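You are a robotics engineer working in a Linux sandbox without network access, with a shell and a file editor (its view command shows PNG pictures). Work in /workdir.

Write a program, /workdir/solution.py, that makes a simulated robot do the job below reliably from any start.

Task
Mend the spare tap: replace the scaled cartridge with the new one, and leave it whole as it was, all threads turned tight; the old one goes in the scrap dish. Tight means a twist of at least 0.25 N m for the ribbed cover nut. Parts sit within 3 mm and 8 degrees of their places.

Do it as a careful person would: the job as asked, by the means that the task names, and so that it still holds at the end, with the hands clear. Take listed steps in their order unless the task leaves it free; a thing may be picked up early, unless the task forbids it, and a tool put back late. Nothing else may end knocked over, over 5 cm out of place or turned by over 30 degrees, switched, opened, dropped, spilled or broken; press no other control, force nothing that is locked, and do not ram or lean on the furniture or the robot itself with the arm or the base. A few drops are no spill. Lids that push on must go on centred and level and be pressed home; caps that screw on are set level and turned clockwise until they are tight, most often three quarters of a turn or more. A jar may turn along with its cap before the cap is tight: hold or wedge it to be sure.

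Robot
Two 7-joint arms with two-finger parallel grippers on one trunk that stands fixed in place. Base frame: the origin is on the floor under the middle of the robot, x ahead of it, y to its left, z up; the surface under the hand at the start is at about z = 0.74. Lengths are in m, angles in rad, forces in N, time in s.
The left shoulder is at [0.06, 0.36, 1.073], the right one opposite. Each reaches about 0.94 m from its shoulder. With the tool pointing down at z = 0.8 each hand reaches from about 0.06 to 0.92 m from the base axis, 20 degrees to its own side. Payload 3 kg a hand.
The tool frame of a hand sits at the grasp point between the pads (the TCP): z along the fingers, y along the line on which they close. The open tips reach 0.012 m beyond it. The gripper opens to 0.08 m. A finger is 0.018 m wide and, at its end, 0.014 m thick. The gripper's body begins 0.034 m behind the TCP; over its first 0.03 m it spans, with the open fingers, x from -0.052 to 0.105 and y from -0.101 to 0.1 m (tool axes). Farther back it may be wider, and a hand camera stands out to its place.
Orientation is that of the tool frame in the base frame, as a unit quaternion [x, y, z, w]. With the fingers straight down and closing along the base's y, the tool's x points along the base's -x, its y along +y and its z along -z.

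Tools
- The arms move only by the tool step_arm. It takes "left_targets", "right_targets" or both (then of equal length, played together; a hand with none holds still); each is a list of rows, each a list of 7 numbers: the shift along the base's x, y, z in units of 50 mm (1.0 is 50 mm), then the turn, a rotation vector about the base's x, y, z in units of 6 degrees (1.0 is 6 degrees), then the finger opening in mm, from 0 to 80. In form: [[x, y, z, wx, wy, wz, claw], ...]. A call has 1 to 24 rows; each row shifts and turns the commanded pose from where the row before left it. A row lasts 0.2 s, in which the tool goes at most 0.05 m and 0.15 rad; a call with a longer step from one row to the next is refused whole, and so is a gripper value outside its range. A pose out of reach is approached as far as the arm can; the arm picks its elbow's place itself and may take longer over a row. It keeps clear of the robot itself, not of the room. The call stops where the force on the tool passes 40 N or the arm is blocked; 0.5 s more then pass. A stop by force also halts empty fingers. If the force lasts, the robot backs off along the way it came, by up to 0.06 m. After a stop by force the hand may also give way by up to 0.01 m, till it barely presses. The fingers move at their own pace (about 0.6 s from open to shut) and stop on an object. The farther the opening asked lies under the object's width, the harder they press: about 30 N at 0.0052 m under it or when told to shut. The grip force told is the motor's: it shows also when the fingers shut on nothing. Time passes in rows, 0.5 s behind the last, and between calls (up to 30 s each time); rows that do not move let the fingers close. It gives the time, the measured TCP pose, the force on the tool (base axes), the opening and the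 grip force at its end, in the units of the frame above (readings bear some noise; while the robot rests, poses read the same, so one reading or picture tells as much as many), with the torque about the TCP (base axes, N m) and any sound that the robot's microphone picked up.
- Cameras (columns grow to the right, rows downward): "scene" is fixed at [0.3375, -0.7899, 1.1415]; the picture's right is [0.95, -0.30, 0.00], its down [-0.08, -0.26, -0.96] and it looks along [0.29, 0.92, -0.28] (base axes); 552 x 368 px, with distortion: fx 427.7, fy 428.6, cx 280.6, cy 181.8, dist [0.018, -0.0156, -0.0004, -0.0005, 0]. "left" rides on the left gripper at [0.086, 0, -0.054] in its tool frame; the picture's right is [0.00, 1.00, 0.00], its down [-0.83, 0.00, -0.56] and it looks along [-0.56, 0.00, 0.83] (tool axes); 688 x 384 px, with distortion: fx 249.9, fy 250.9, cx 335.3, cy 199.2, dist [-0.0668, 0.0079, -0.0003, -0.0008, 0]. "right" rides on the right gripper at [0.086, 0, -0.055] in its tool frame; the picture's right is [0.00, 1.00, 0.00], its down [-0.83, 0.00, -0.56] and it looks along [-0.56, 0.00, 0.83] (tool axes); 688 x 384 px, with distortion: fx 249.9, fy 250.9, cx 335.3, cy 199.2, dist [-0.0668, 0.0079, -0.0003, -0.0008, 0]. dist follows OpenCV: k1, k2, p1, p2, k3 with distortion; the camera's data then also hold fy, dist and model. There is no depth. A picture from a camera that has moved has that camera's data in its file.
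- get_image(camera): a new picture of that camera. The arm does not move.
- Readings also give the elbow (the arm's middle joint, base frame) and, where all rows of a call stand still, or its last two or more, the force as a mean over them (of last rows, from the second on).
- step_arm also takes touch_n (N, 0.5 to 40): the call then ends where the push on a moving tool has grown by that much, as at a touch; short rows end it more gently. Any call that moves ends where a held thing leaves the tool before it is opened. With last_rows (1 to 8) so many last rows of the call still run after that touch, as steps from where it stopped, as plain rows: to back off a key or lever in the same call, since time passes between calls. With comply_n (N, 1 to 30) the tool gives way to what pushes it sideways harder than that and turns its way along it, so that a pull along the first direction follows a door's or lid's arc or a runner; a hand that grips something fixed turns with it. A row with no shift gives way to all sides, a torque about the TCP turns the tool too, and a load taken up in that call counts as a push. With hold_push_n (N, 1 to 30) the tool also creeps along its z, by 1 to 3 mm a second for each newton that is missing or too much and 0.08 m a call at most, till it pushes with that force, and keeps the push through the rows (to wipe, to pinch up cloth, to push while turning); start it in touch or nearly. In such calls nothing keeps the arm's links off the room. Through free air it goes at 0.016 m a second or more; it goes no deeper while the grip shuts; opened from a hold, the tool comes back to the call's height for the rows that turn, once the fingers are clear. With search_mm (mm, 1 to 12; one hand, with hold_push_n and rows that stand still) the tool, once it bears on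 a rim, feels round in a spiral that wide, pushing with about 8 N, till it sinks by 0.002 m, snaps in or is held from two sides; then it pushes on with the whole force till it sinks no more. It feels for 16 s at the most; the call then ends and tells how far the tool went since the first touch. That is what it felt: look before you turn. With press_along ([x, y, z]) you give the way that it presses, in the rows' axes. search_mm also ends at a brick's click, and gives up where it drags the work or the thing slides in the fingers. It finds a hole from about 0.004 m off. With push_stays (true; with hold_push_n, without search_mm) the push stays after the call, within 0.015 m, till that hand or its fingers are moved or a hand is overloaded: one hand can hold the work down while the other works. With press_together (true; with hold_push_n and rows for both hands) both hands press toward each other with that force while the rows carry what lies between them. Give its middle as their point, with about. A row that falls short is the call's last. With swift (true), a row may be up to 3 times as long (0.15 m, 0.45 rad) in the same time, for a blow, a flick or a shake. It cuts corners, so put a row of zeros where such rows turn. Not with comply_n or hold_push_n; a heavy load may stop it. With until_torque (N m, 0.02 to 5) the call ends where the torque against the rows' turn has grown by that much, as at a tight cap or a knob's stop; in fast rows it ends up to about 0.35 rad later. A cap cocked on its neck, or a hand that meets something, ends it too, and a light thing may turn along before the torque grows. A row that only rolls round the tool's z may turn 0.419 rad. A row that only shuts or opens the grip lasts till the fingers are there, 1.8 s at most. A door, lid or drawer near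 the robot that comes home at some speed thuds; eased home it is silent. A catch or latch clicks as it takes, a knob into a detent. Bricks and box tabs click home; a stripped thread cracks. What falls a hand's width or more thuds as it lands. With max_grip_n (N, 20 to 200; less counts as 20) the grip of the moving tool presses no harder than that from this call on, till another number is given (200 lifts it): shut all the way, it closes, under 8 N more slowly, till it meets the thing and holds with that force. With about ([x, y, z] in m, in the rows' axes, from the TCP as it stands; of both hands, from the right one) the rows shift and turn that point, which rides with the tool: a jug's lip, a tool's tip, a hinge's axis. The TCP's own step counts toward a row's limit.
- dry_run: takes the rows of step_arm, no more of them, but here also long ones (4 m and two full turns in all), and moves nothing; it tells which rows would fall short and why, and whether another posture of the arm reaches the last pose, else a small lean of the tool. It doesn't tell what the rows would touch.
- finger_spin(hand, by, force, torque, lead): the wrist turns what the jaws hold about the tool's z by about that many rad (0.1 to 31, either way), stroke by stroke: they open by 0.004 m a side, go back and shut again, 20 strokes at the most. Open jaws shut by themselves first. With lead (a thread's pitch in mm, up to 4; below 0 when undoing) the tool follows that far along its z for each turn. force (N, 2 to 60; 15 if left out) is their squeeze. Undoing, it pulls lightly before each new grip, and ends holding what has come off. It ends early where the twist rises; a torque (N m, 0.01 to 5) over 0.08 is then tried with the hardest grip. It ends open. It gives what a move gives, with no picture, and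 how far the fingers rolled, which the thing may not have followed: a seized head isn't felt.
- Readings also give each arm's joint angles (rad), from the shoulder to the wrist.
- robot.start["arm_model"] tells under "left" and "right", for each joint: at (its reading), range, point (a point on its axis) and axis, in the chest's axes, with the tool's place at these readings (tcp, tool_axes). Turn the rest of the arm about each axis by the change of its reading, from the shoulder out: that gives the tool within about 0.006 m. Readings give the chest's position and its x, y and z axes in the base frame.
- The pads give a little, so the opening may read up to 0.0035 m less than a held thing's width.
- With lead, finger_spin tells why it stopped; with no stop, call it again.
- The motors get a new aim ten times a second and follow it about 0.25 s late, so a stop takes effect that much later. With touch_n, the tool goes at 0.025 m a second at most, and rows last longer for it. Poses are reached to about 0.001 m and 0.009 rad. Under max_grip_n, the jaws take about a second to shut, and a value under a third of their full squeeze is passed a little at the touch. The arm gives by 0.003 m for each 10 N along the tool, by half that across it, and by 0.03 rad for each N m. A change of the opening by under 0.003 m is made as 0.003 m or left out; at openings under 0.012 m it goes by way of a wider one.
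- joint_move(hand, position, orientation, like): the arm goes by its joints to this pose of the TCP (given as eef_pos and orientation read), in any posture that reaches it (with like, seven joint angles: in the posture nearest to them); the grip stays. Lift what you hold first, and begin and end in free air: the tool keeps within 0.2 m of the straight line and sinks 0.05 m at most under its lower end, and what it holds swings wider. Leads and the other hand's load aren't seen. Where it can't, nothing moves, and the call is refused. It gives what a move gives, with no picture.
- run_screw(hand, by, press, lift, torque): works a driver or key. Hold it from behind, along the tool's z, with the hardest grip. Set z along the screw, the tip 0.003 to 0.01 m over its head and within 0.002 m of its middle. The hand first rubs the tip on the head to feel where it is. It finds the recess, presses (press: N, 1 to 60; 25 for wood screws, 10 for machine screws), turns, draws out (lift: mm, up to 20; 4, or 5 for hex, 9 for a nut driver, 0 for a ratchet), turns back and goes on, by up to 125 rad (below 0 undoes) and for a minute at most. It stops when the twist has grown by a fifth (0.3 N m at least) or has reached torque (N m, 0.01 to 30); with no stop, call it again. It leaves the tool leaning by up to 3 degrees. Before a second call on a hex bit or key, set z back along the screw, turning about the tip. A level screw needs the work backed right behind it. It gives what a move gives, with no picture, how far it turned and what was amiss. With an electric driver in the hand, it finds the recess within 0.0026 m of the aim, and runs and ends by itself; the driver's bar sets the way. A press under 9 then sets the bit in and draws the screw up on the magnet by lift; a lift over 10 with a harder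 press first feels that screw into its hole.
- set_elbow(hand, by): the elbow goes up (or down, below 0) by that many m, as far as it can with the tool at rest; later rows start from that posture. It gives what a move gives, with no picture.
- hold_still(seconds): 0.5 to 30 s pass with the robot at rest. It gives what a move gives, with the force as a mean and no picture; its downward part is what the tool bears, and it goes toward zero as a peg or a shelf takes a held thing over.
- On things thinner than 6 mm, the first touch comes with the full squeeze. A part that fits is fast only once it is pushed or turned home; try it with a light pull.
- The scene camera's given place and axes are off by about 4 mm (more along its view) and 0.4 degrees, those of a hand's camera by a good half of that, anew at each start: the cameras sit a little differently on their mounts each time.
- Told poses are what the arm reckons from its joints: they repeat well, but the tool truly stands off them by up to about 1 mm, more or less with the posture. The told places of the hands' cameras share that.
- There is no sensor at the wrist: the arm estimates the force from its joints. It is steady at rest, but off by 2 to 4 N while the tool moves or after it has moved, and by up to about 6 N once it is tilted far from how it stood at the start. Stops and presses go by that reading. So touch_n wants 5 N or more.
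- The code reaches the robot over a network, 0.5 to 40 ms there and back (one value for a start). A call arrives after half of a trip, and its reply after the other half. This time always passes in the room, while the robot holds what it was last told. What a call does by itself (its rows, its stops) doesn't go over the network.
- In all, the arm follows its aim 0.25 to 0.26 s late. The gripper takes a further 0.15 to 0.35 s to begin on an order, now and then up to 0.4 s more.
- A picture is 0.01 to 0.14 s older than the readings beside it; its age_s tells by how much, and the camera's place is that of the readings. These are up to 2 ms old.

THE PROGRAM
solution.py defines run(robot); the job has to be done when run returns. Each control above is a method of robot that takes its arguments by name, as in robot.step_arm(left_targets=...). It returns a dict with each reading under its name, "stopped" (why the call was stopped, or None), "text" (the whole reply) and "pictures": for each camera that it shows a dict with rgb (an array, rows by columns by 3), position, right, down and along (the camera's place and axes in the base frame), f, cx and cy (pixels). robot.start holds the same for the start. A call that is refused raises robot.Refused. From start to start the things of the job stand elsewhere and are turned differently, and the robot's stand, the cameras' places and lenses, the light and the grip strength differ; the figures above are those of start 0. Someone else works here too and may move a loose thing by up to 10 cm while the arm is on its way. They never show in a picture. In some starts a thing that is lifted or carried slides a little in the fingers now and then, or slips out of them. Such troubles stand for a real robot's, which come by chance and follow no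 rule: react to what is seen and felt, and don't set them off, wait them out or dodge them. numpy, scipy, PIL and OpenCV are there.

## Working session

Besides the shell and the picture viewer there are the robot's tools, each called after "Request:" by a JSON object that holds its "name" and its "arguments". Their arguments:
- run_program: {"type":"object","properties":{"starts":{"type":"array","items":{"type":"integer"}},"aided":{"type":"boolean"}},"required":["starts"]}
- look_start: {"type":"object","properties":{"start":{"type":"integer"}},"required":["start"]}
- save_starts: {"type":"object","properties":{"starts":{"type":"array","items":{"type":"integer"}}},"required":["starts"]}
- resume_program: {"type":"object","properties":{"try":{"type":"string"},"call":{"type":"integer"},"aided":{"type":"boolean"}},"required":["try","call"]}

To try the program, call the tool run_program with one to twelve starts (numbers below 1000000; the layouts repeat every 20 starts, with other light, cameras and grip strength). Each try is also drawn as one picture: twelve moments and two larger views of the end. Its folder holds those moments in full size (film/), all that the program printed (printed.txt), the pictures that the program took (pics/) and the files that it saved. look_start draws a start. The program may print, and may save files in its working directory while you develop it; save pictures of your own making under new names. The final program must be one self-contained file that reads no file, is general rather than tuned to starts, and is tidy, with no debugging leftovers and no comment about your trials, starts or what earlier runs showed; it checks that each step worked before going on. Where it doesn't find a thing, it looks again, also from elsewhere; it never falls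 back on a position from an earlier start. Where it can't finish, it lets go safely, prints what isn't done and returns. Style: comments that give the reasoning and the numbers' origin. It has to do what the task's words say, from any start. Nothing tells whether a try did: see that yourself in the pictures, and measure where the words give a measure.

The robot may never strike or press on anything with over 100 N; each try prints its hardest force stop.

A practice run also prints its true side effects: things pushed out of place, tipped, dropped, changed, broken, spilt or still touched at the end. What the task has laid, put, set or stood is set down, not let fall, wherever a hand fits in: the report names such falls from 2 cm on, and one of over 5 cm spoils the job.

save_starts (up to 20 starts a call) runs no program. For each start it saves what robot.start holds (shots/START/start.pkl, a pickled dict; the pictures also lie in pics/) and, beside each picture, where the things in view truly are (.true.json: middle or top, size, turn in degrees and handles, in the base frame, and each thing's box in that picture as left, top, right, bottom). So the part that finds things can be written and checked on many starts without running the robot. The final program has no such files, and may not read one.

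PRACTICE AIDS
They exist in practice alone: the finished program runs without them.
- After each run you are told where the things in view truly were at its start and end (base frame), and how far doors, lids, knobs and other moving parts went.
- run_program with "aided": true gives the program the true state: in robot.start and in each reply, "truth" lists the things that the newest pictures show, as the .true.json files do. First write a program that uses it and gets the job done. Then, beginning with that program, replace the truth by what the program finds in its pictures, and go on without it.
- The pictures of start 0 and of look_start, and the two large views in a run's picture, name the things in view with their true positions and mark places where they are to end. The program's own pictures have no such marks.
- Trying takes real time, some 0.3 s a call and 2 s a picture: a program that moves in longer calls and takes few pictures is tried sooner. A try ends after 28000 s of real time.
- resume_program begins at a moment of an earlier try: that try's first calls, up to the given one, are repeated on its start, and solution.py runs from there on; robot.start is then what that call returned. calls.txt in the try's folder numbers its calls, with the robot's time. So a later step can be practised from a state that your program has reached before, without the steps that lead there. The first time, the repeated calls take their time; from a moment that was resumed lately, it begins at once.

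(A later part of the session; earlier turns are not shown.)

```bash
cd /workdir && cat src/c_model.py src/d_map.py
```

```text
def lathe(profile, step):
    """Samples (point, normal, area, colour) of a turned shape; profile: (radius, height, colour up to here) in mm."""
    samples = []
    for (r0, z0, _), (r1, z1, colour) in zip(profile, profile[1:]):
        length = np.hypot(r1 - r0, z1 - z0)
        rings = max(1, round(length / step))
        for share in (np.arange(rings) + 0.5) / rings if colour else ():
            r, z = r0 + share * (r1 - r0), z0 + share * (z1 - z0)
            count = max(6, round(2 * np.pi * r / step))
            for angle in (np.arange(count) + share * rings / 2) * 360 / count:
                out = flat(angle)
                samples.append((r * out + z * UP, ((z1 - z0) * out - (r1 - r0) * UP) / length,
                                2 * np.pi * r / count * length / rings, colour))
    return samples


def brick(middle, size, colour, step, pitch=0.0):
    """Samples of a box (mm) whose x axis rises by pitch degrees."""
    samples, turn = [], rot('y', -pitch)
    for axis, sign in itertools.product(range(3), (-1, 1)):
        counts = [1 if k == axis else max(2, round(size[k] / step)) for k in range(3)]
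        for cell in itertools.product(*map(range, counts)):
            point = ((np.array(cell) + 0.5) / counts - 0.5) * size
            point[axis] = sign * size[axis] / 2
            samples.append((middle + turn @ point, sign * turn[:, axis],
                            np.prod(size) / size[axis] / np.prod(counts), colour))
    return samples


class Pose:
    def __init__(self, axes, origin):
        self.axes, self.origin = np.array(axes, float), np.array(origin, float)

    def __matmul__(self, other):
        if isinstance(other, Pose):
            return Pose(self.axes @ other.axes, self @ other.origin)
        return np.asarray(other) @ self.axes.T + self.origin

    def inverse(self):
        return Pose(self.axes.T, -self.origin @ self.axes)

    def shifted(self, shift):
        return Pose(self.axes, self.origin + shift)

    @property
    def lean(self):
        return float(np.degrees(np.arccos(np.clip(self.axes[2, 2], -1, 1))))

    @property
    def yaw(self):
        return heading(self.axes[:, 0])


class Model:
    def __init__(self, name, samples, middle, colour, rests, enough, cores=(), seat=None, hold=None):
        points, normals, areas, colours = zip(*samples)
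        self.name, self.enough = name, enough
        self.points, self.normals = np.float32(points) / 1000, np.float32(normals)
        self.areas = np.float32(areas)
        self.colours = np.array([COLOURS.index(c) for c in colours])
        self.middle, self.colour, self.rests = np.array(middle) / 1000, colour, rests
        self.cores = np.array(cores, float).reshape(-1, 3) / 1000
        self.seat, self.hold = seat, hold
        self.outline = self.points[::4]

    def match(self, views, axes, origins, every=1):
        """How well a stack of poses explains the views: per pose and sample, the evidence and its weight."""
        points, normals, colours = self.points[::every], self.normals[::every], self.colours[::every]
        axes, origins = np.float32(axes), np.float32(origins)
        world = points @ axes.transpose(0, 2, 1) + origins[:, None]
        up = axes[:, 2, :]
        mirror = colours == COLOURS.index('chrome')
        gained = weights = 0
        for view in views:
            eye = np.float32(view.place()[0])
            sight = np.einsum('pji,pj->pi', axes, eye - origins)[:, None] - points
            distance = np.sqrt(np.einsum('psi,psi->ps', sight, sight))
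            sight /= distance[..., None]
            facing = np.einsum('psi,si->ps', sight, normals)
            weight = self.areas[::every] * every * np.maximum(facing, 0) * (distance.mean() / distance) ** 2
            if mirror.any():
                rise = 2 * facing * (up @ normals.T) - np.einsum('psi,pi->ps', sight, up)
                weight *= np.where(mirror, ramp(rise, -0.05, 0.25), 1)
            for core in self.cores:
                weight *= ~passes_through(points, sight, *core)
            pixels, inside = view.project(world)
            pixels = np.where(inside[..., None], pixels, 1).astype(np.float32)
            weight *= inside * (cv2.remap(view.clear, pixels, None, cv2.INTER_NEAREST) > 0)
            pixels[..., 1] += colours * view.a.shape[0]
            layers = view.evidence.reshape(-1, view.a.shape[1])
            gained = gained + weight * cv2.remap(layers, pixels, None, cv2.INTER_LINEAR)
            weights = weights + weight
        return gained / len(views), weights / len(views)

    def fit(self, views, pose, spread, frame=np.eye(3), rounds=9, every=1, stiffness=0.0):
        """Cross-entropy search round pose; spread: three shifts (mm) and turns (degrees) along frame's axes."""
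        random = np.random.default_rng(0)
        spread = np.array(spread, float)
        mean, width = np.zeros(6), spread.copy()

        def poses(steps):
            axes = Rotation.from_rotvec(np.radians(steps[:, 3:]) @ frame.T).as_matrix() @ pose.axes
            return axes, pose @ self.middle + steps[:, :3] @ frame.T / 1000 - axes @ self.middle

        for _ in range(rounds):
            steps = mean + width * random.standard_normal((16 * np.count_nonzero(spread), 6))
            steps[0] = mean
            score = self.match(views, *poses(steps), every)[0].sum(1)
            score -= stiffness * ((steps / np.maximum(spread, 1e-9)) ** 2).sum(1)
            best = steps[np.argsort(-score)[:len(steps) // 6]]
            width = 0.3 * width + 0.7 * np.sqrt(best.var(0) + 0.5 * (best.mean(0) - mean) ** 2)
            mean = best.mean(0)
        axes, origins = poses(mean[None])
        return self.rate(views, Pose(axes[0], origins[0]))

    def rate(self, views, pose):
        """Notes on pose the area that it explains (mm2) and the share of each colour that agrees (-1 to 1)."""
        gained, weights = (x[0] for x in self.match(views, pose.axes[None], pose.origin[None]))
        pose.explains = float(gained.sum())
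        pose.shares = {COLOURS[c]: round(float(gained[self.colours == c].sum() / weights[self.colours == c].sum()), 2)
                       for c in np.unique(self.colours) if weights[self.colours == c].sum() > 10}
        pose.agrees = float(np.mean(list(pose.shares.values()) or [-1]))
        return pose

    def resting(self, views, place, floor):
        """The best pose of the part at rest near place, for each way that it can lie; the likeliest first."""
        found = []
        for turn, height, headings in self.rests:
            shifts = level_grid(np.zeros(3), 0.012, 0.006).reshape(-1, 3)
            axes = np.repeat(rot('z', np.arange(headings) * 360 / headings) @ turn, len(shifts), 0)
            origins = at(place, floor + height / 1000) + np.tile(shifts, (headings, 1)) - axes @ self.middle
            best = self.match(views, axes, origins, 5)[0].sum(1).argmax()
            swing = 200 / headings if headings > 1 else 0
            found.append(self.fit(views, Pose(axes[best], origins[best]), (5, 5, 0, 0, 0, swing), rounds=6, every=3))
        return sorted(found, key=lambda pose: -pose.explains)


def passes_through(points, sight, radius, low, high):
    """Whether rays from points along sight enter an upright cylinder round the z axis."""
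    across = np.maximum(sight[..., 0] ** 2 + sight[..., 1] ** 2, 1e-9)
    nearest = -(points[:, 0] * sight[..., 0] + points[:, 1] * sight[..., 1]) / across
    half = np.sqrt(np.maximum(nearest ** 2 - (points[:, 0] ** 2 + points[:, 1] ** 2 - radius ** 2) / across, 0))
    climb = np.where(abs(sight[..., 2]) < 1e-6, 1e-6, sight[..., 2])
    first, second = (low - points[:, 2]) / climb, (high - points[:, 2]) / climb
    enters = np.maximum(np.maximum(nearest - half, np.minimum(first, second)), 0)
    return np.minimum(nearest + half, np.maximum(first, second)) - enters > 0.0005


def cartridge_model(name, body, collar, enough):
    profile = [(0, 0, None), (17.5, 0, None), (17.5, 3, None), (17.5, 37, body), (16.5, 38, body), (12, 38, body),
               (12, 49, collar), (5, 49, collar)]
    model = Model(name, lathe(profile, 2.2) + brick((0, 0, 59), (9, 9, 20), 'brass', 1.8), (0, 0, 25), body,
                  [(np.eye(3), 25, 1), (rot('y', 90), 17.5, 12)], enough,
                  cores=[(17.4, 0, 37.5), (11.9, 37, 48.9), (4.4, 48, 68.9)], seat=0.0845, hold=(0.063, 0.009))
    model.outline = np.vstack([model.outline, [0.0175 * flat(a) for a in range(0, 360, 15)]])
    return model


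def dish_model():
    samples = [((x, y, 22), UP, 12.25, 'red') for x in np.arange(-52.5, 53, 3.5) for y in np.arange(-40.25, 41, 3.5)
               if np.hypot(max(abs(x) - 43, 0), max(abs(y) - 30.5, 0)) < 11]
    model = Model('scrap dish', samples, (0, 0, 11), 'red', [(np.eye(3), 11, 18)], 0.6)
    walls = outline(brick((0, 0, 11), (108, 83, 22), 'red', 5))
    model.outline = walls[(abs(walls[:, 0]) > 0.053) | (abs(walls[:, 1]) > 0.041)]
    return model


def outline(samples):
    return np.array([sample[0] for sample in samples]) / 1000


NEW = cartridge_model('new cartridge', 'blue', 'pale', 0.28)
OLD = cartridge_model('scaled cartridge', 'brown', 'beige', 0.15)
DISH = dish_model()
NUT = Model('cover nut', lathe([(0, 0, None), (25.5, 0, 'dull'), (25.5, 22, 'chrome'), (23, 29, 'chrome'),
                                (12.5, 29, 'dull'), (0, 29, 'wood')], 2.0), (0, 0, 14.5), 'dull',
            [(np.eye(3), 14.5, 1), (rot('y', 90), 25.5, 12), (rot('y', 180), 14.5, 1)], 0.3,
            seat=0.097, hold=(0.025, 0.051))
HANDLE = Model('handle', lathe([(0, 0, None), (22, 0, 'chrome'), (22, 29, 'chrome'), (20, 31, 'chrome'),
                                (10, 33.6, 'chrome'), (0, 34.4, 'chrome')], 2.5)
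               + brick((60, 0, 35), (83, 21, 8), 'chrome', 2.5, 10), (15, 0, 24), 'dull', [(np.eye(3), 24, 24)], 0.4,
               seat=0.129, hold=(0.019, 0.044))


def key_scores(views, pose, turns):
    """For turns of the new cartridge about its axis: how much a lug there stands out of the body's outline."""
    lug = np.array([(x, y, z) for x in (0.0187, 0.0199) for y in (-0.0015, 0, 0.0015)
                    for z in np.linspace(0.015, 0.031, 6)])
    scores = np.zeros(len(turns))
    for view, (k, turn) in itertools.product(views, enumerate(turns)):
        points = lug @ rot('z', turn).T
        sight = pose.inverse() @ view.place()[0] - points
        sight = (sight / np.linalg.norm(sight, axis=1)[:, None])[None]
        proud = ~(passes_through(points, sight, 0.0181, 0, 0.038) | passes_through(points, -sight, 0.0181, 0, 0.038))
        beside = np.array([points @ rot('z', side).T for side in (0, -20, 20)])
        blue, seen = view.sample(np.clip(view.b - view.a, 0, 1.5), pose @ beside)
        scores[k] += ((blue[0] - blue[1:].max(0)) * seen.all(0) * proud).sum() / len(lug)
    return scores


def likely_places(views, model, count):
    """Peaks of the part's main colour that the views agree on, 2 cm above the bench."""
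    step = 0.005
    grid = level_grid(np.array([0.5, 0.0, TABLE + 0.02]), 0.5, step)
    layers = []
    for view in views:
        value, seen = view.sample(np.maximum(view.shows(model.colour), 0), grid)
        layers.append(np.ma.masked_array(cv2.GaussianBlur(value, (0, 0), 0.012 / step), ~seen))
    layers = np.ma.array(layers)
    value = (np.ma.median(layers, 0) + layers.min(0)).filled(0) / 2 * (layers.count(0) >= min(2, len(views)))
    peaks = np.argwhere((value == ndimage.maximum_filter(value, 7)) & (value > 0.08))
    return [grid[tuple(p)] for p in sorted(peaks, key=lambda p: -value[tuple(p)])][:count]


CELL = 0.01


def carve(views):
    """What stands on the bench (points 1 cm apart) and the bench's own cells."""
    xs, ys, zs = np.arange(0.1, 1.0, CELL), np.arange(-0.6, 0.6, CELL), np.arange(TABLE + 0.003, 1.02, CELL)
    cells = np.stack(np.meshgrid(xs, ys, zs, indexing='ij'), -1)
    free, looks = np.zeros(cells.shape[:3], bool), np.zeros(cells.shape[:3], int)
    for view in views:
        wood = (np.maximum(view.shows('wood'), view.shows('red')) > 0).astype(np.uint8)
        wood = cv2.erode(cv2.morphologyEx(wood, cv2.MORPH_CLOSE, np.ones((2, 2))), np.ones((5, 5))).astype(np.float32)
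        value, seen = view.sample(wood, cells.reshape(len(xs) * len(ys), -1, 3))
        free |= (value > 0.5).reshape(free.shape)
        looks += seen.reshape(free.shape)
    patches, _ = ndimage.label(ndimage.binary_opening(free[..., 0], iterations=2))
    bare = patches == np.bincount(patches.ravel())[1:].argmax() + 1
    bench = np.zeros(bare.shape, np.uint8)
    corners = cv2.boxPoints(cv2.minAreaRect(np.argwhere(bare)[:, ::-1].astype(np.float32)))
    cv2.fillConvexPoly(bench, np.round(corners).astype(np.int32), 1)
    bench = ndimage.binary_erosion(bench, iterations=2)
    solid = np.logical_and.accumulate(~free & (looks >= 1) & bench[..., None], axis=2)
    skin = solid & ~ndimage.binary_erosion(solid)
    return cells[skin], cells[..., 0, :][bench]


TAP_BODY = outline(brick((0, 0, 15), (100, 120, 30), 'wood', 7) + brick((0, 0, 3), (24, 162, 6), 'wood', 6)
                   + lathe([(27, 30, None), (24, 115, 'wood'), (0, 115, 'wood')], 7)
                   + brick((0, 88, 70), (24, 130, 36), 'wood', 6) + brick((0, 135, 56), (22, 22, 16), 'wood', 6))

BODY = np.array([[(-21, -102, -110), (21, 102, -34)],
                 [(-53, -18, -80), (-20, 18, -43)],
                 [(72, -18, -82), (96, 18, -47)],
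                 [(90, -18, -82), (107, 18, -58)],
                 [(20, -8, -97), (80, 8, -65)],
                 [(-45, -90, -160), (45, 45, -108)],
                 [(-70, -70, -300), (70, 70, -150)]]) / 1000


def clearance(pose, opening, obstacles, load=None):
    """The least gap between the hand (with what it carries) and the bench or the obstacles, up to 4 cm."""
    gap = opening / 2
    finger = np.array([[(-0.0095, gap, -0.012), (0.0095, gap + 0.014, 0.012)],
                       [(-0.013, gap + 0.002, -0.034), (0.013, gap + 0.028, -0.012)]])
    boxes = np.concatenate([finger, finger * (1, -1, 1), BODY] + ([] if load is None else [[load]]))
    middles, halves = boxes.mean(1), abs(boxes[:, 1] - boxes[:, 0]) / 2
    gaps = (pose @ middles)[:, 2] - halves @ abs(pose.axes[2]) - TABLE + 0.004
    local = pose.inverse() @ obstacles
    local = local[(abs(local[:, :2]) < 0.15).all(1) & (local[:, 2] < 0.11)]
    if len(local):
        outside = abs(local[:, None] - middles) - halves
        gaps = np.minimum(gaps, (np.linalg.norm(np.maximum(outside, 0), axis=2) + np.minimum(outside.max(2), 0)).min(0))
    gaps[:4] += 0.005
    return min(float(gaps.min()), 0.04)
```

```bash
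cd /workdir && cat src/e_arm.py src/f_bench.py
```

```text
class Slipped(Exception):
    """The part has left the fingers."""


class Blocked(Exception):
    """The hand met something or didn't get where it was sent."""


class GiveUp(Exception):
    """The job can't be finished."""


def stance(point, yaw, tilt=0.0):
    """A hand pose as five numbers: the TCP, the heading, and the lean about the closing line (above 0: camera up)."""
    return np.array([*point, yaw, tilt], float)


def tool(where):
    return Pose(rot('z', where[3]) @ rot('y', where[4]) @ DOWN, where[:3])


def raised(where, by):
    return where + (0, 0, by, 0, 0)


def drawn_back(where, by):
    return where - (*(by * tool(where).axes[:, 2]), 0, 0)


def between(start, goal, step, turn):
    """Stances from after start up to goal, at most step metres and turn degrees apart."""
    change = goal - start
    count = int(np.ceil(max(np.linalg.norm(change[:3]) / step, np.hypot(*change[3:]) / turn, 1e-6)))
    return [start + change * (k + 1) / count for k in range(count)]


class Arm:
    def __init__(self, robot, name, readings):
        self.robot, self.name, self.readings = robot, name, readings
        self.side = 1 if name == 'left' else -1
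        self.shoulder = np.array([0.06, 0.36 * self.side, 1.073])
        self.camera = Camera()
        self.claw = min(self.opening * 1000, 80)
        self.width = None
        self.aim = self.pose

    def reading(self, name):
        return self.readings[f'{self.name}_{name}']

    @property
    def pose(self):
        return Pose(Rotation.from_quat(self.reading('orientation')).as_matrix(), self.reading('eef_pos'))

    @property
    def opening(self):
        return self.reading('opening')

    @property
    def height(self):
        return self.reading('eef_pos')[2]

    def as_stance(self, pose, near):
        yaw = near + wrap(heading(pose.axes[:, 1]) - 90 - near)
        lean = rot('z', -yaw) @ pose.axes @ DOWN
        return stance(pose.origin, yaw, np.degrees(np.arctan2(lean[0, 2], lean[2, 2])))

    @property
    def here(self):
        wrist = self.side * np.degrees(self.reading('joint angles')[6])
        return self.as_stance(self.pose, heading(self.pose.origin - self.shoulder) + wrist)

    def easy_yaw(self, point):
        """The heading at which the last joint is in the middle of its range."""
        return heading(point[:3] - self.shoulder) - 45 * self.side

    def stance_for(self, pose):
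        return self.as_stance(pose, self.easy_yaw(pose.origin))

    def strain(self, where):
        """Below 1 where the arm should reach this stance; the lower, the easier."""
        wrist = drawn_back(where, 0.207)[:3] - self.shoulder
        return max(abs(where[3] - self.easy_yaw(where)) / 150, (np.linalg.norm(wrist) - 0.5) / 0.3,
                   (0.5 - np.linalg.norm(wrist)) / 0.27)

    def rows(self, start, stances):
        rows = []
        for pose in map(tool, stances):
            turn = Rotation.from_matrix(pose.axes @ start.axes.T).as_rotvec(degrees=True)
            rows.append([float(x) for x in (*(pose.origin - start.origin) / 0.05, *turn / 6, self.claw)])
            start = pose
        return rows

    def reaches(self, waypoints):
        waypoints = [self.here, *waypoints]
        stances = [s for a, b in zip(waypoints, waypoints[1:]) for s in between(a, b, 0.3, 80)]
        try:
            reply = self.robot.dry_run(**{f'{self.name}_targets': self.rows(self.pose, stances)})
        except self.robot.Refused:
            return False
        return 'fall short' not in reply['text']

    def note(self, reply):
        self.readings.update(reply)
        if self.width and self.opening < self.width - 0.004:
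            self.width = None
            raise Slipped()
        return reply

    def play(self, rows, **options):
        """Runs rows; tells why they were stopped, or None."""
        for first in range(0, len(rows), 24):
            reply = self.note(self.robot.step_arm(**{f'{self.name}_targets': rows[first:first + 24]}, **options))
            if reply['stopped']:
                self.aim = self.pose
                return reply['stopped']
        return None

    def move(self, *waypoints, step=0.04, pressing=False, **options):
        """Goes through waypoints. In free air the way starts from the measured pose, so errors don't add up;
        while pressing it starts from the last aim, so the push is kept."""
        start = self.aim if pressing else self.pose
        last, stances = self.as_stance(start, self.here[3]), []
        for waypoint in waypoints:
            stances += between(last, waypoint, step, 7.5) + [waypoint] * (waypoint is not waypoints[-1])
            last = waypoint
        self.aim = tool(last)
        return self.play(self.rows(start, stances), **options)

    def go(self, *waypoints, **options):
        if self.move(*waypoints, **options) or np.linalg.norm(self.pose.origin - waypoints[-1][:3]) > 0.01:
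            raise Blocked()

    def settle(self, where, **options):
        """Goes there and trims what the arm is off, to half a millimetre."""
        self.go(where, **options)
        for _ in range(3):
            off = self.here - where
            if np.linalg.norm(off[:3]) < 0.0005 and np.hypot(*off[3:]) < 0.5:
                break
            self.go(where)

    def lower(self, where, push=6.0):
        """Goes slowly towards where; tells whether it was stopped by a touch."""
        return bool(self.move(where, step=0.004, touch_n=push))

    def stand(self, count=1, **options):
        return self.play([[0.0] * 6 + [self.claw]] * count, **options)

    def open(self, millimetres):
        self.claw, self.width = float(min(millimetres, 80)), None
        self.stand()

    def grip(self, width):
        """Shuts the fingers; tells whether they hold something of this width (the pads give up to 3.5 mm)."""
        self.claw = 0.0
        self.stand()
        self.width = self.opening if -0.004 < self.opening - width < 0.0025 else None
        return self.width is not None

    def look(self):
        reply = self.note(self.robot.get_image(camera=self.name))
        return View(reply['pictures'][self.name], self.camera, self.pose, self.opening, self.width is not None)


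TRAVEL = 1.06
SAFE = 0.008


def looking_at(point, yaw, tilt, distance):
    """The stance that shows point above the fingers, 11 degrees over the camera's axis (34 degrees off the tool's)."""
    axes = tool(stance(point, yaw, tilt)).axes
    return stance(point - axes @ (distance * rot('y', -23) @ UP + CAMERA), yaw, tilt)


class Bench:
    """Looking, travelling, picking up and setting down."""

    def __init__(self, robot):
        readings = dict(robot.start)
        self.robot = robot
        self.arms = [Arm(robot, name, readings) for name in ('right', 'left')]
        self.arm = self.main = self.arms[0]
        self.tap = None
        self.parts = {}
        self.fixed, self.cells = np.zeros((0, 3)), np.zeros((0, 3))
        self.held = self.grasp = None

    def seated(self, model):
        return self.tap.shifted(model.seat * UP)

    def on_tap(self, pose):
        return np.linalg.norm((pose.origin - self.tap.origin)[:2]) < 0.015 and pose.origin[2] > TABLE + 0.06

    def in_dish(self, point):
        return DISH in self.parts and (abs((self.parts[DISH].inverse() @ point)[:2]) < (0.05, 0.038)).all()

    def floor(self, point):
        if (abs((self.tap.inverse() @ point)[:2]) < (0.05, 0.06)).all():
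            return TABLE + 0.03
        return TABLE + 0.004 * self.in_dish(point)

    def obstacles(self, but=None):
        points = [pose @ model.outline for model, pose in self.parts.items() if model is not but]
        return np.vstack([self.fixed, *points] + ([self.tap @ TAP_BODY] if self.tap else []))

    def gap(self, stances, obstacles, claw, grasp=None):
        load = None
        if grasp:
            points = grasp @ self.held.outline
            load = (points.min(0), points.max(0))
        return min(clearance(tool(where), claw / 1000, obstacles, load) for where in stances)

    def route(self, goal):
        """Up, across and down, across at the least height that keeps 2 cm from everything."""
        start, obstacles = self.arm.here, self.obstacles()
        for height in np.arange(max(start[2], goal[2]), TRAVEL + 0.1, 0.015):
            up, over = raised(start, height - start[2]), raised(goal, height - goal[2])
            if self.gap(between(up, over, 0.025, 12), obstacles, self.arm.claw, self.grasp) >= 0.02:
                return [up, over, goal]
        return [raised(start, max(TRAVEL - start[2], 0)), raised(goal, max(TRAVEL - goal[2], 0)), goal]

    def travel(self, goal):
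        self.arm.go(*self.route(goal), step=0.03 if self.held else 0.045)

    def park(self, arm):
        home = stance((0.35, 0.55 * arm.side, 1.15), 0)
        here = arm.here
        arm.go(raised(here, max(TRAVEL - here[2], 0)), home, step=0.045)

    def use(self, arm):
        """Only one arm is over the bench at a time."""
        if arm is not self.arm:
            self.park(self.arm)
            self.arm = arm

    def choose(self, options):
        """Of (merit, arm, stances, ...), the best whose stances that arm really reaches."""
        options = [option for option in options if max(map(option[1].strain, option[2])) < 1]
        for option in sorted(options, key=lambda o: 0.01 * max(map(o[1].strain, o[2])) - o[0])[:12]:
            self.use(option[1])
            if self.arm.reaches(self.route(option[2][0]) + option[2][1:]):
                return option
        return None

    def survey(self, shift=0.0):
        """Eight views from high up, on both sides of the bench, each arm over its own half."""
        views = []
        for arm in sorted(self.arms, key=lambda arm: arm is self.main):
            self.use(arm)
            inner, outer = (0.15, 0.40) if arm.side > 0 else (-0.05, -0.28)
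            for x, y, yaw in ((0.38, outer, 0), (0.42, inner, 0), (0.64, inner, 150), (0.66, outer, 170)):
                self.travel(stance((x - shift, y + shift, TRAVEL), -yaw * arm.side, 15))
                views.append(arm.look())
        return views

    def views_of(self, point):
        """Two close views: one from straight above, or as nearly as can be, and one slanting from another side."""
        obstacles, views, taken = self.obstacles(), [], []
        screens = obstacles[np.linalg.norm((obstacles - point)[:, :2], axis=1) > 0.035]
        for tilts in ((23, 8, 38), (-7, 8)):
            options = []
            for arm, turn, tilt, distance in itertools.product(self.arms, range(-120, 121, 30), tilts, (0.19, 0.24, 0.3)):
                where = looking_at(point, arm.easy_yaw(point) + turn, tilt, distance)
                eye = tool(where) @ CAMERA
                line = (eye - point) / distance
                if any(line @ other > 0.93 for other in taken) or arm.strain(where) > 1:
                    continue
                along = np.clip((screens - point) @ line, 0, distance)
                open_view = min(np.linalg.norm(screens - point - along[:, None] * line, axis=1).min(), 0.035)
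                if self.gap([where, raised(where, 0.05)], obstacles, arm.claw) > 0.02:
                    merit = (2 * open_view - 0.1 * distance - 0.0007 * abs(tilt - tilts[0]) + 0.03 * (arm is self.main)
                             - 0.00005 * abs(where[3] - arm.here[3]))
                    options.append((merit, arm, [where], line))
            option = self.choose(options)
            if option:
                self.travel(option[2][0])
                views.append(self.arm.look())
                taken.append(option[3])
        return views

    def candidates(self, views, model, near=None):
        """Poses that the part may have in these views, the likeliest first."""
        places = likely_places(views, model, 40)
        if near is not None:
            places = [near] + [place for place in places if np.linalg.norm((place - near)[:2]) < 0.13]
        if model is not DISH:
            others = self.obstacles(but=DISH)
            others = cKDTree(others[others[:, 2] < TABLE + 0.06][:, :2]) if len(others) else None
            places = [p for p in places if p is near or not others or others.query(p[:2])[0] > 0.008
                      or self.floor(p) > TABLE + 0.01]
        poses = [model.resting(views, place, self.floor(place) if self.tap else TABLE)[0] for place in places[:14]]
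        return sorted(poses, key=lambda pose: -pose.agrees)

    def inspect(self, model, place):
        """Looks closely at a place; the part's pose if it is there or near."""
        for _ in range(3):
            views = self.views_of(at(place, self.floor(place) + 0.025))
            if not views:
                return None
            pose = self.candidates(views, model, place)[0]
            if pose.agrees < 0.5 * model.enough:
                return None
            if np.linalg.norm((pose @ model.middle - place)[:2]) < 0.025:
                pose = self.refine(views, model, pose)
                return pose if pose.agrees >= model.enough else None
            place = pose @ model.middle
        return None

    def refine(self, views, model, pose):
        cartridge = model in (NEW, OLD)
        if cartridge and pose.lean < 20:
            pose = model.fit(views, pose, (2, 2, 0, 0, 0, 0))
            if model is NEW:
                turns = np.arange(0, 360, 4)
                pose = Pose(pose.axes @ rot('z', turns[key_scores(views, pose, turns).argmax()]), pose.origin)
            return model.fit(views, pose, (0.7, 0.7, 0, 0, 0, 4 if model is NEW else 25))
        pose = model.fit(views, pose, (2, 2, 0, 0, 0, 0 if model is NUT and not 20 < pose.lean < 160 else 4))
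        if model is HANDLE and pose.lean < 20:
            dots = pose @ (0, 0, DOTS_Z - TABLE - HANDLE.seat)
            seen = sightings(views, dots)
            if seen:
                pose.origin[:2] = solve_dots(seen, dots)[0][:2]
        return pose

    def find(self, model):
        """Where the part is now: it is looked for where it last was, then all over the bench."""
        last = self.parts.pop(model, None)
        pose = last and self.inspect(model, last @ model.middle)
        for shift in (0.0, 0.04):
            for guess in [] if pose else self.candidates(self.survey(shift), model)[:4]:
                pose = pose or self.inspect(model, guess @ model.middle)
        if not pose:
            raise GiveUp(f'the {model.name} is nowhere to be seen')
        self.parts[model] = pose
        return pose

    def grasps(self, model, pose):
        """Ways to take an upright part by its stem, rim or hub: (merit, TCP, heading, lean)."""
        point = pose @ (0, 0, model.hold[0])
        if model is NUT:
            turns = [(0, turn) for turn in range(0, 360, 15)]
        elif model is HANDLE:
            turns = [(-0.0004 * abs(off) - 0.004 * (side == 0), side + off) for side in (0, 180) for off in (-25, 0, 25)]
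        else:
            turns = [(0, turn) for turn in range(0, 360, 90)]
        return [(merit - 0.0015 * abs(tilt), point, pose.yaw + turn, tilt)
                for merit, turn in turns for tilt in (0, 15, -15, 30, -30, 45)]

    def plan_pick(self, model, pose, grasps, width, suits=None):
        obstacles, options = self.obstacles(but=model), []
        own = pose @ model.outline
        for arm, (merit, point, yaw, tilt) in itertools.product(self.arms, grasps):
            where = stance(point, arm.easy_yaw(point) + wrap(yaw - arm.easy_yaw(point)), tilt)
            if arm.strain(where) > 1 or clearance(tool(where), 0.2, own) < 0.001:
                continue
            for spare in (22, 10):
                claw, before = width * 1000 + spare, drawn_back(where, 0.07)
                gap = self.gap([where, drawn_back(where, 0.02), drawn_back(where, 0.045), before, raised(before, 0.05)],
                               obstacles, claw)
                bonus = 0.05 * (arm is self.main) + 0.0004 * spare + (suits(arm, where) if suits else 0)
                options.append((merit + bonus + min(gap, 0.025) + 8 * min(gap - SAFE, 0), arm, [before, where], claw))
        return self.choose(options)

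    def pick(self, model, pose, option, width):
        """Takes the part as planned and lifts it a little; False if it wasn't there or wasn't caught."""
        _, arm, (before, where), claw = option
        arm.claw = min(claw, 80)
        self.travel(before)
        if not self.on_tap(pose) and model.rate([arm.look()], pose).agrees < 0.3 * model.enough:
            return False
        if arm.lower(where, 8.0) or arm.settle(where) or not arm.grip(width):
            arm.open(claw)
            arm.go(before)
            return False
        self.take(model, pose)
        return True

    def take(self, model, pose):
        """Notes that the fingers hold this part; shutting has drawn it to their middle."""
        self.held, self.grasp = model, self.arm.pose.inverse() @ pose
        if pose.lean < 20:
            self.grasp.origin[1] = 0
        self.parts.pop(model, None)

    def free_spots(self):
        """Bare places on the bench, well inside its edges: the roomy and near ones first."""
        cells = self.cells[::3]
        room = cKDTree(self.obstacles()[:, :2]).query(cells[:, :2])[0]
        border = np.minimum(cells - self.cells.min(0), self.cells.max(0) - cells)[:, :2].min(1) + 0.02
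        merit = np.minimum(np.minimum(room, border), 0.10) - 0.15 * np.linalg.norm((cells - self.arm.here[:3])[:, :2], axis=1)
        spots = []
        for k in np.argsort(-merit)[:600]:
            if all(np.linalg.norm(cells[k] - spot) > 0.035 for _, spot in spots):
                spots.append((merit[k], cells[k]))
        return spots[:12]

    def resting_stance(self, spot, floor, yaw, tilt):
        """The stance in which the held part just touches the floor, its middle over spot."""
        part = tool(stance(np.zeros(3), yaw, tilt)) @ self.grasp
        origin = spot - part @ self.held.middle
        return stance(at(origin, floor - (part @ self.held.outline)[:, 2].min()), yaw, tilt)

    def set_down(self, spots, floor, tilt):
        """Stands the held part on the best of these spots, with the hand at this lean, and lets go."""
        arm, obstacles, options = self.arm, self.obstacles(), []
        claw = min(arm.width * 1000 + 16, 80)
        for (merit, spot), turn in itertools.product(spots, range(-135, 136, 15)):
            yaw = arm.easy_yaw(spot) + turn
            where = self.resting_stance(spot, floor, yaw, tilt)
            if arm.strain(where) < 0.9:
                load = (tool(where) @ self.grasp) @ self.held.outline[::3]
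                gap = min(self.gap([where, raised(where, 0.04), drawn_back(where, 0.05)], obstacles, claw),
                          cKDTree(load[:, :2]).query(obstacles[:, :2])[0].min() + 0.005)
                options.append((merit + min(gap, 0.03) + 8 * min(gap - SAFE, 0) - 0.0001 * abs(yaw - arm.here[3]),
                                arm, [raised(where, 0.02), where]))
        option = self.choose(options)
        if not option:
            return False
        above, where = option[2]
        self.travel(above)
        arm.lower(raised(where, -0.008))
        self.let_go(claw)
        return True

    def let_go(self, claw):
        arm = self.arm
        self.parts[self.held] = arm.pose @ self.grasp
        self.held = self.grasp = None
        arm.open(claw)
        arm.go(drawn_back(arm.here, 0.06), step=0.02)

    def put_aside(self):
        if not self.set_down(self.free_spots(), TABLE, self.arm.here[4]):
            raise GiveUp(f'there is no room for the {self.held.name}')
```

```bash
cd /workdir && cat src/g_job.py dev/debug.py dev/off.py mk.sh
```

```text
class Job(Bench):
    def prepare(self):
        for arm in self.arms:
            self.park(arm)
        for shift in (0.0, 0.04):
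            views = self.survey(shift)
            self.fixed, self.cells = carve(views)
            if self.find_tap(views):
                return
        raise GiveUp('the tap is nowhere to be seen')

    def find_tap(self, views):
        pairs = [(strength, (red + blue) / 2, heading(red - blue) + 90) for view in views
                 for strength, red, blue in dot_pairs(view, np.array([0.55, 0.0, DOTS_Z]), 0.3, 3)]
        votes = [sum(s for s, p, y in pairs if np.linalg.norm(p - point) < 0.012 and abs(wrap(y - yaw)) < 30)
                 for _, point, yaw in pairs]
        if not pairs:
            return False
        _, dots, yaw = pairs[int(np.argmax(votes))]
        self.tap = Pose(rot('z', yaw), at(dots, TABLE))
        fixed, self.fixed = self.fixed, np.zeros((0, 3))
        self.parts = {model: self.seated(model) for model in (OLD, NUT, HANDLE)}
        for model in (DISH, NEW):
            poses = self.candidates(views, model)
            if poses and poses[0].agrees > 0.5 * model.enough:
                self.parts[model] = poses[0]
        if NEW in self.parts:
            fixed = fixed[np.linalg.norm((fixed - self.parts[NEW] @ NEW.middle)[:, :2], axis=1) > 0.034]
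        self.fixed = fixed
        places = [at(pose.origin, TABLE + 0.06) for pose in self.parts.values()]
        self.main = min(self.arms, key=lambda arm: max(np.linalg.norm(place - arm.shoulder) for place in places))
        self.use(self.main)
        arm = self.arm
        close = []
        for turn, tilt, distance in ((-90, 20, 0.15), (-90, -10, 0.13), (0, 10, 0.13), (90, 25, 0.2), (90, -5, 0.13)):
            self.travel(looking_at(dots, arm.easy_yaw(dots) - turn * arm.side, tilt, distance))
            close.append(arm.look())
        seen = sightings(close, dots)
        if len(seen) < 4:
            return False
        dots, yaw, misfit = solve_dots(seen, dots, arm.camera)
        self.tap = Pose(rot('z', yaw), at(dots, TABLE))
        self.parts.update({model: self.seated(model) for model in (OLD, NUT, HANDLE)})
        return misfit < 1.0

    def over_tap(self, z, turn=0.0):
        """The upright stance on the tap's axis, turned from the heading in which the camera is over the lever."""
        return self.main.stance_for(Pose(self.tap.axes @ rot('z', 180 + turn) @ DOWN, at(self.tap.origin, z)))

    def feel_top(self, about, claw=0, push=6.0):
        """Lowers the fingertips (12 mm beyond the TCP) onto the tap; the height of what they meet."""
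        arm = self.arm
        arm.claw = claw
        self.travel(self.over_tap(about + 0.012 + 0.045))
        arm.go(self.over_tap(about + 0.012 + 0.045))
        arm.lower(self.over_tap(about + 0.012 - 0.008), push)
        top = arm.height - 0.012
        arm.go(raised(arm.here, 0.03))
        return top

    def lift_off(self, by):
        self.arm.go(raised(self.arm.here, by), step=0.008)

    def take_handle_off(self):
        self.use(self.main)
        arm, hub = self.arm, self.over_tap(self.seated(HANDLE).origin[2] + HANDLE.hold[0])
        arm.claw = 66
        self.travel(raised(hub, 0.05))
        if arm.lower(hub, 8.0) or arm.settle(hub) or not arm.grip(HANDLE.hold[1]):
            raise Blocked()
        self.take(HANDLE, self.seated(HANDLE))
        self.lift_off(0.04)
        self.put_aside()
        return True

    def centre_on_nut(self):
        """Gripping the fixed nut draws the hand onto its axis along the closing line; three headings fix the axis."""
        arm, lines, reached = self.arm, [], []
        for turn in (180, 90, 0):
            rim = self.over_tap(self.seated(NUT).origin[2] + NUT.hold[0], -turn * arm.side)
            arm.claw = 66
            if not lines:
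                self.travel(raised(rim, 0.05))
                arm.lower(rim, 8.0)
            arm.settle(rim)
            if not arm.grip(NUT.hold[1]):
                raise Blocked()
            lines.append(arm.pose.axes[:2, 1])
            reached.append(lines[-1] @ arm.pose.origin[:2])
            arm.open(66)
        self.tap = Pose(self.tap.axes, at(np.linalg.lstsq(np.array(lines), np.array(reached), rcond=None)[0], TABLE))

    def take_nut_off(self):
        self.use(self.main)
        arm = self.arm
        self.nut_top = self.feel_top(self.seated(NUT).origin[2] + 0.029, 30)
        self.centre_on_nut()
        z, middle = self.seated(NUT).origin[2] + NUT.hold[0], arm.easy_yaw(self.tap.origin)
        for stroke in range(8):
            arm.settle(stance(at(self.tap.origin, z), middle - 100))
            if not arm.grip(NUT.hold[1]):
                raise Blocked()
            z += PITCH * 200 / 360
            end = stance(at(self.tap.origin, z), middle + 100)
            arm.move(end, pressing=True)
            if stroke >= 4:
                arm.move(raised(end, 0.004), step=0.002, pressing=True)
                if arm.height > z + 0.0025:
                    self.take(NUT, arm.pose @ Pose(DOWN, (0, 0, NUT.hold[0])))
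                    self.lift_off(self.seated(OLD).origin[2] + 0.069 + NUT.hold[0] + 0.012 - arm.height)
                    self.put_aside()
                    return True
                arm.move(end, step=0.002, pressing=True)
            arm.open(64)
        return False

    def scrap_old(self):
        self.use(self.main)
        arm = self.arm
        self.stem_top = self.feel_top(self.seated(OLD).origin[2] + 0.069)
        dish = self.find(DISH)
        pose = self.seated(OLD)
        option = self.plan_pick(OLD, pose, self.grasps(OLD, pose), OLD.hold[1])
        if not option or not self.pick(OLD, pose, option, OLD.hold[1]):
            return False
        self.lift_off(0.042)
        spots = [(-0.3 * np.hypot(x, y), dish @ (x, y, 0)) for x in (-0.022, 0, 0.022) for y in (-0.011, 0, 0.011)]
        return self.set_down(spots, TABLE + 0.004, self.arm.here[4])

    def fetch(self, model):
        def suits(arm, where):
            final = arm.stance_for(self.seated(model) @ pose.inverse() @ tool(where))
            return 0 if model is NUT else -0.05 * (arm.strain(final) > 0.85)

        pose = self.find(model)
        option = self.plan_pick(model, pose, self.grasps(model, pose), model.hold[1], suits)
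        if not option or not self.pick(model, pose, option, model.hold[1]):
            return False
        self.reference = self.in_hand()
        self.lift_off(0.015)
        return True

    def in_hand(self):
        view = self.arm.look()
        spread = (2, 0.5, 2, 0, 4, 5 if self.held is HANDLE else 0)
        pose = self.held.fit([view], view.hand @ self.grasp, spread, view.hand.axes, rounds=14, stiffness=2.0)
        return view.hand.inverse() @ pose

    def holding_at(self, pose):
        return self.arm.stance_for(pose @ self.grasp.inverse())

    def seat_new(self):
        if not self.fetch(NEW):
            return False
        arm, home = self.arm, self.holding_at(self.seated(NEW))
        self.travel(raised(home, 0.042))
        self.in_hand()
        arm.settle(raised(home, 0.036), step=0.01)
        arm.lower(raised(home, -0.006), 8.0)
        self.let_go(30)
        return abs(self.feel_top(self.stem_top, push=12) - self.stem_top) < 0.0015

    def screw_nut_on(self):
        if not self.fetch(NUT):
            return False
        arm = self.arm
        middle = arm.easy_yaw(self.tap.origin)
        home = stance(at(self.tap.origin, self.seated(NUT).origin[2] + NUT.hold[0]), middle + 100)
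        self.travel(raised(home, 0.07))
        self.in_hand()
        arm.settle(raised(home, 0.04), step=0.01)
        arm.lower(raised(home, -0.002), 6.0)
        z = arm.height
        self.parts[NUT], self.held, self.grasp = self.seated(NUT), None, None
        for _ in range(2):
            z -= PITCH * 200 / 360
            arm.move(stance(at(self.tap.origin, z - 0.001), middle - 100), pressing=True)
            arm.open(64)
            arm.settle(stance(at(self.tap.origin, z), middle + 100))
            arm.grip(NUT.hold[1])
        arm.width = None
        for _ in range(3):
            reply = arm.note(self.robot.finger_spin(hand=arm.name, by=16, force=20, torque=0.5, lead=PITCH * 1000))
            if 'torque asked for' in (reply['stopped'] or ''):
                break
        arm.open(70)
        arm.go(raised(arm.here, 0.06), step=0.02)
        return abs(self.feel_top(self.nut_top, 30) - self.nut_top) < 0.001

    def press_handle_on(self):
        if not self.fetch(HANDLE):
            return False
        arm, home = self.arm, self.holding_at(self.seated(HANDLE))
        self.travel(raised(home, 0.036))
        self.in_hand()
        arm.settle(raised(home, 0.030), step=0.01)
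        arm.lower(raised(home, -0.008), 12.0)
        self.let_go(66)
        top = self.feel_top(DOTS_Z, push=25)
        return abs(top - DOTS_Z) < 0.002

    def mend(self):
        self.prepare()
        for step in (self.take_handle_off, self.take_nut_off, self.scrap_old, self.seat_new, self.screw_nut_on,
                     self.press_handle_on):
            print(step.__name__, step())
        self.park(self.arm)


PITCH = 0.002


def run(robot):
    Job(robot).mend()


# ---------------- development only ----------------
import pickle as _pk, traceback as _tb, time as _tm
np.set_printoptions(precision=4, suppress=True, linewidth=170)
_S = dict(n=0, truth={}, log=open('log.txt', 'w'), job=None, depth=0, t=0, calls=0)
def LOG(*a):
    print('%4.0f' % _S['t'] + '  ' * _S['depth'], *a, file=_S['log'], flush=True)
def _f(x):
    if isinstance(x, Pose):
        return 'P(%s y%.1f l%.1f%s)' % ((x.origin * 1000).round(1), x.yaw, x.lean, ' ag%.2f ex%.0f %s' % (x.agrees, x.explains, list(x.shares.values())) if hasattr(x, 'agrees') else '')
    if isinstance(x, (Model, Arm)): return x.name
    if isinstance(x, View): return 'V%d' % x.n
    if isinstance(x, np.ndarray): return str(np.r_[x[:3] * 1000, x[3:]].round(1)) if x.shape in ((5,), (3,)) else 'arr%s' % (x.shape,)
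    if isinstance(x, (list, tuple)): return '[' + ','.join(map(_f, x[:4])) + (',..' if len(x) > 4 else '') + ']'
    if isinstance(x, float): return '%.4f' % x
    return '' if callable(x) else str(x)
def _truth(name):
    key = {'cover nut': 'ribbed cover nut', 'handle': 'tap handle'}.get(name, name)
    t = _S['truth'].get(key)
    return 'T%s y%s t%s z%s @V%d' % (t.get('centre'), t.get('yaw'), t.get('tilt'), t.get('foot_top_z'), t['n']) if t else ''
def _wrap(cls, name, quiet=False):
    f = getattr(cls, name)
    def g(self, *a, **k):
        if not quiet: LOG(name + '(' + ', '.join(map(_f, a[:3])) + ')')
        _S['depth'] += 1
        try: r = f(self, *a, **k)
        except Exception as e:
            LOG('!!', name, repr(e)); raise
        finally: _S['depth'] -= 1
        m = next((x for x in a if isinstance(x, Model)), None) or getattr(self, 'held', None)
        extra = ''
        if cls is Arm:
            extra = '@%s F%s T%s op%.1f g%s' % (_f(self.here), self.reading('ft_force'), self.reading('torque')[2], self.opening * 1000, self.reading('grip_force'))
        elif m and name in ('inspect', 'in_hand', 'find'):
            extra = _truth(m.name) + (' hand ' + _f(self.arm.here) + ' grasp ' + _f(self.grasp) if name == 'in_hand' else '')
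        if r is not None or quiet: LOG((name + '(' + ', '.join(map(_f, a[:2])) + ')' if quiet else '') + ' ->', _f(r), extra)
        return r
    setattr(cls, name, g)
for _n in 'find inspect survey pick set_down find_tap fetch take_handle_off take_nut_off scrap_old seat_new screw_nut_on press_handle_on tip_up recover'.split():
    if hasattr(Job, _n): _wrap(Job, _n)
for _n in 'feel_top in_hand plan_pick centre_on_nut candidates'.split():
    if hasattr(Job, _n): _wrap(Job, _n, True)
for _n in ('lower', 'grip'): _wrap(Arm, _n, True)
_note, _look = Arm.note, Arm.look
def note(self, reply):
    _S['t'] = reply.get('time_s', _S['t']); _S['calls'] += 1
    for line in reply['text'].split('\n'):
        if line.startswith(('heard', 'fingers rolled')): LOG('  <<', line)
    if reply['stopped'] and 'touch' not in reply['stopped']: LOG('  << stopped', reply['stopped'][:110], reply.get(self.name + '_eef_pos'))
    t = reply.get('truth')
    for x in (t.get('things', []) if isinstance(t, dict) else t) or []:
        if 'centre' in x: _S['truth'][x['name']] = dict(x, n=_S['n'])
    return _note(self, reply)
def look(self):
    v = _look(self); v.n = _S['n']; _S['n'] += 1
    p = dict(v.picture); rgb = p.pop('rgb'); job = _S['job']
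    cv2.imwrite('V%03d.png' % v.n, rgb[:, :, ::-1])
    pl = lambda q: (q.axes, q.origin) if q else None
    _pk.dump(dict(p=p, side=self.name, hand=pl(v.hand), opening=self.opening, holding=v.holding, mount=self.camera.mount, wood=self.camera.wood,
                  truth={k: t for k, t in _S['truth'].items() if t['n'] == v.n}, tap=pl(job.tap), grasp=pl(job.grasp), held=job.held and job.held.name), open('V%03d.pkl' % v.n, 'wb'))
    return v
Arm.note, Arm.look = note, look
_init = Job.__init__
def init(self, robot): _S['job'] = self; _init(self, robot)
Job.__init__ = init
_run = run
def run(robot):
    t0 = _tm.time()
    try: _run(robot)
    except Exception:
        LOG(_tb.format_exc()); print(_tb.format_exc()[-500:])
    job = _S['job']
    _pk.dump((job.fixed, job.cells), open('map.pkl', 'wb'))
    LOG('END tap', _f(job.tap), job.main.name, 'mount', job.main.camera.mount, 'pics', _S['n'], 'real %.0f' % (_tm.time() - t0), 'cpu %.0f' % _tm.process_time())
import sys,pickle,json,glob,os,time
sys.path.insert(0,'/workdir/dev')
import numpy as np,cv2
np.set_printoptions(precision=4, suppress=True, linewidth=170)
src=''.join(open(f).read() for f in sorted(glob.glob('/workdir/src/[a-z]_*.py')))
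open('/workdir/dev/sol.py','w').write(src)
from sol import *
def V(f,cams):
    p=pickle.load(open(f,'rb'))
    h=min(('left','right'),key=lambda h:np.linalg.norm(p[h+'_pos']-p['position']))
    v=View(p,cams.setdefault(h,Camera()),Pose(Rotation.from_quat(p[h+'_quat']).as_matrix(),p[h+'_pos']),p[h+'_opening'],p.get('holding',False)); v.side=h; v.name=f
    return v
def bgr(v): return v.picture['rgb'][:,:,::-1].copy()
def grid_im(ims,cols):
    H=max(i.shape[0] for i in ims);W=max(i.shape[1] for i in ims)
    ims=[cv2.copyMakeBorder(i,0,H-i.shape[0],0,W-i.shape[1],0) for i in ims]
    while len(ims)%cols: ims.append(np.zeros_like(ims[0]))
    return np.vstack([np.hstack(ims[i:i+cols]) for i in range(0,len(ims),cols)])
def calib(views,guess,cam):
    obs=[]
    for v in views:
        q=dot_pairs(v,guess,0.02)
        if q: obs.append((v,v.project(np.array(q[0][1:]))[0]))
    def res(x):
        d=flat(x[3])*DOT_GAP/2; P=np.array([x[:3]+d,x[:3]-d]); m=x[4:]
        return np.r_[np.concatenate([(v.project(P,m)[0]-uv).ravel() for v,uv in obs])/0.5,m[:3]/0.002,m[3:]/0.005,(x[2]-DOTS_Z)/0.0005]
    s=least_squares(res,np.r_[guess,90,np.zeros(6)],loss='soft_l1',x_scale=np.r_[[1e-3]*3,1,[1e-3]*3,[3e-3]*3])
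    cam.mount=s.x[4:]; return s.x
def overlay(v,model,pose,r=45,size=220):
    g,w=model.match([v],pose.axes[None],pose.origin[None])
    c=v.project((pose@model.middle)[None])[0][0]; k=size/(2*r)
    M=np.float32([[k,0,size/2-k*c[0]],[0,k,size/2-k*c[1]]])
    im=cv2.warpAffine(bgr(v),M,(size,size),flags=cv2.INTER_CUBIC); im2=im.copy()
    uv=v.project(pose@model.points)[0]
    for q,gg,ww in zip(uv,g[0],w[0]):
        if ww>0.02:
            x,y=(q-c)*k+size/2; cv2.circle(im2,(int(x),int(y)),1,(0,255,0) if gg>0 else (0,0,255),-1)
    return np.vstack([im,im2])
def RV(run,n):
    d=pickle.load(open(f'{run}/V{n:03d}.pkl','rb')); p=d['p']; p['rgb']=cv2.imread(f'{run}/V{n:03d}.png')[:,:,::-1].copy()
    c=Camera(); c.mount=d['mount']; c.wood=d['wood']
    v=View(p,c,Pose(*d['hand']),d['opening'],d['holding']); v.d=d; v.truth=d['truth']; v.side=d['side']; v.name=f'{run}/{n}'
    return v
def R_(s): return sorted(glob.glob(f'/workdir/runs/*_start{s}'))[-1]
def mapim(run):
    P,B=pickle.load(open(run+'/map.pkl','rb'))
    H=np.zeros((90,120)); ij=lambda P:(np.round((P[:,0]-0.1)/CELL).astype(int),np.round((P[:,1]+0.6)/CELL).astype(int))
    H[ij(B)]=0.02; np.maximum.at(H,ij(P),P[:,2]-TABLE+0.03)
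    return cv2.resize(cv2.applyColorMap(np.uint8(np.clip(H/0.33,0,1)*255),cv2.COLORMAP_TURBO),None,fx=5,fy=5,interpolation=0)
#!/bin/bash
cd /workdir; cat src/[a-z]_*.py > solution.py
[ "$1" != clean ] && cat dev/debug.py $1 >> solution.py
python -m py_compile solution.py && wc -l solution.py
```

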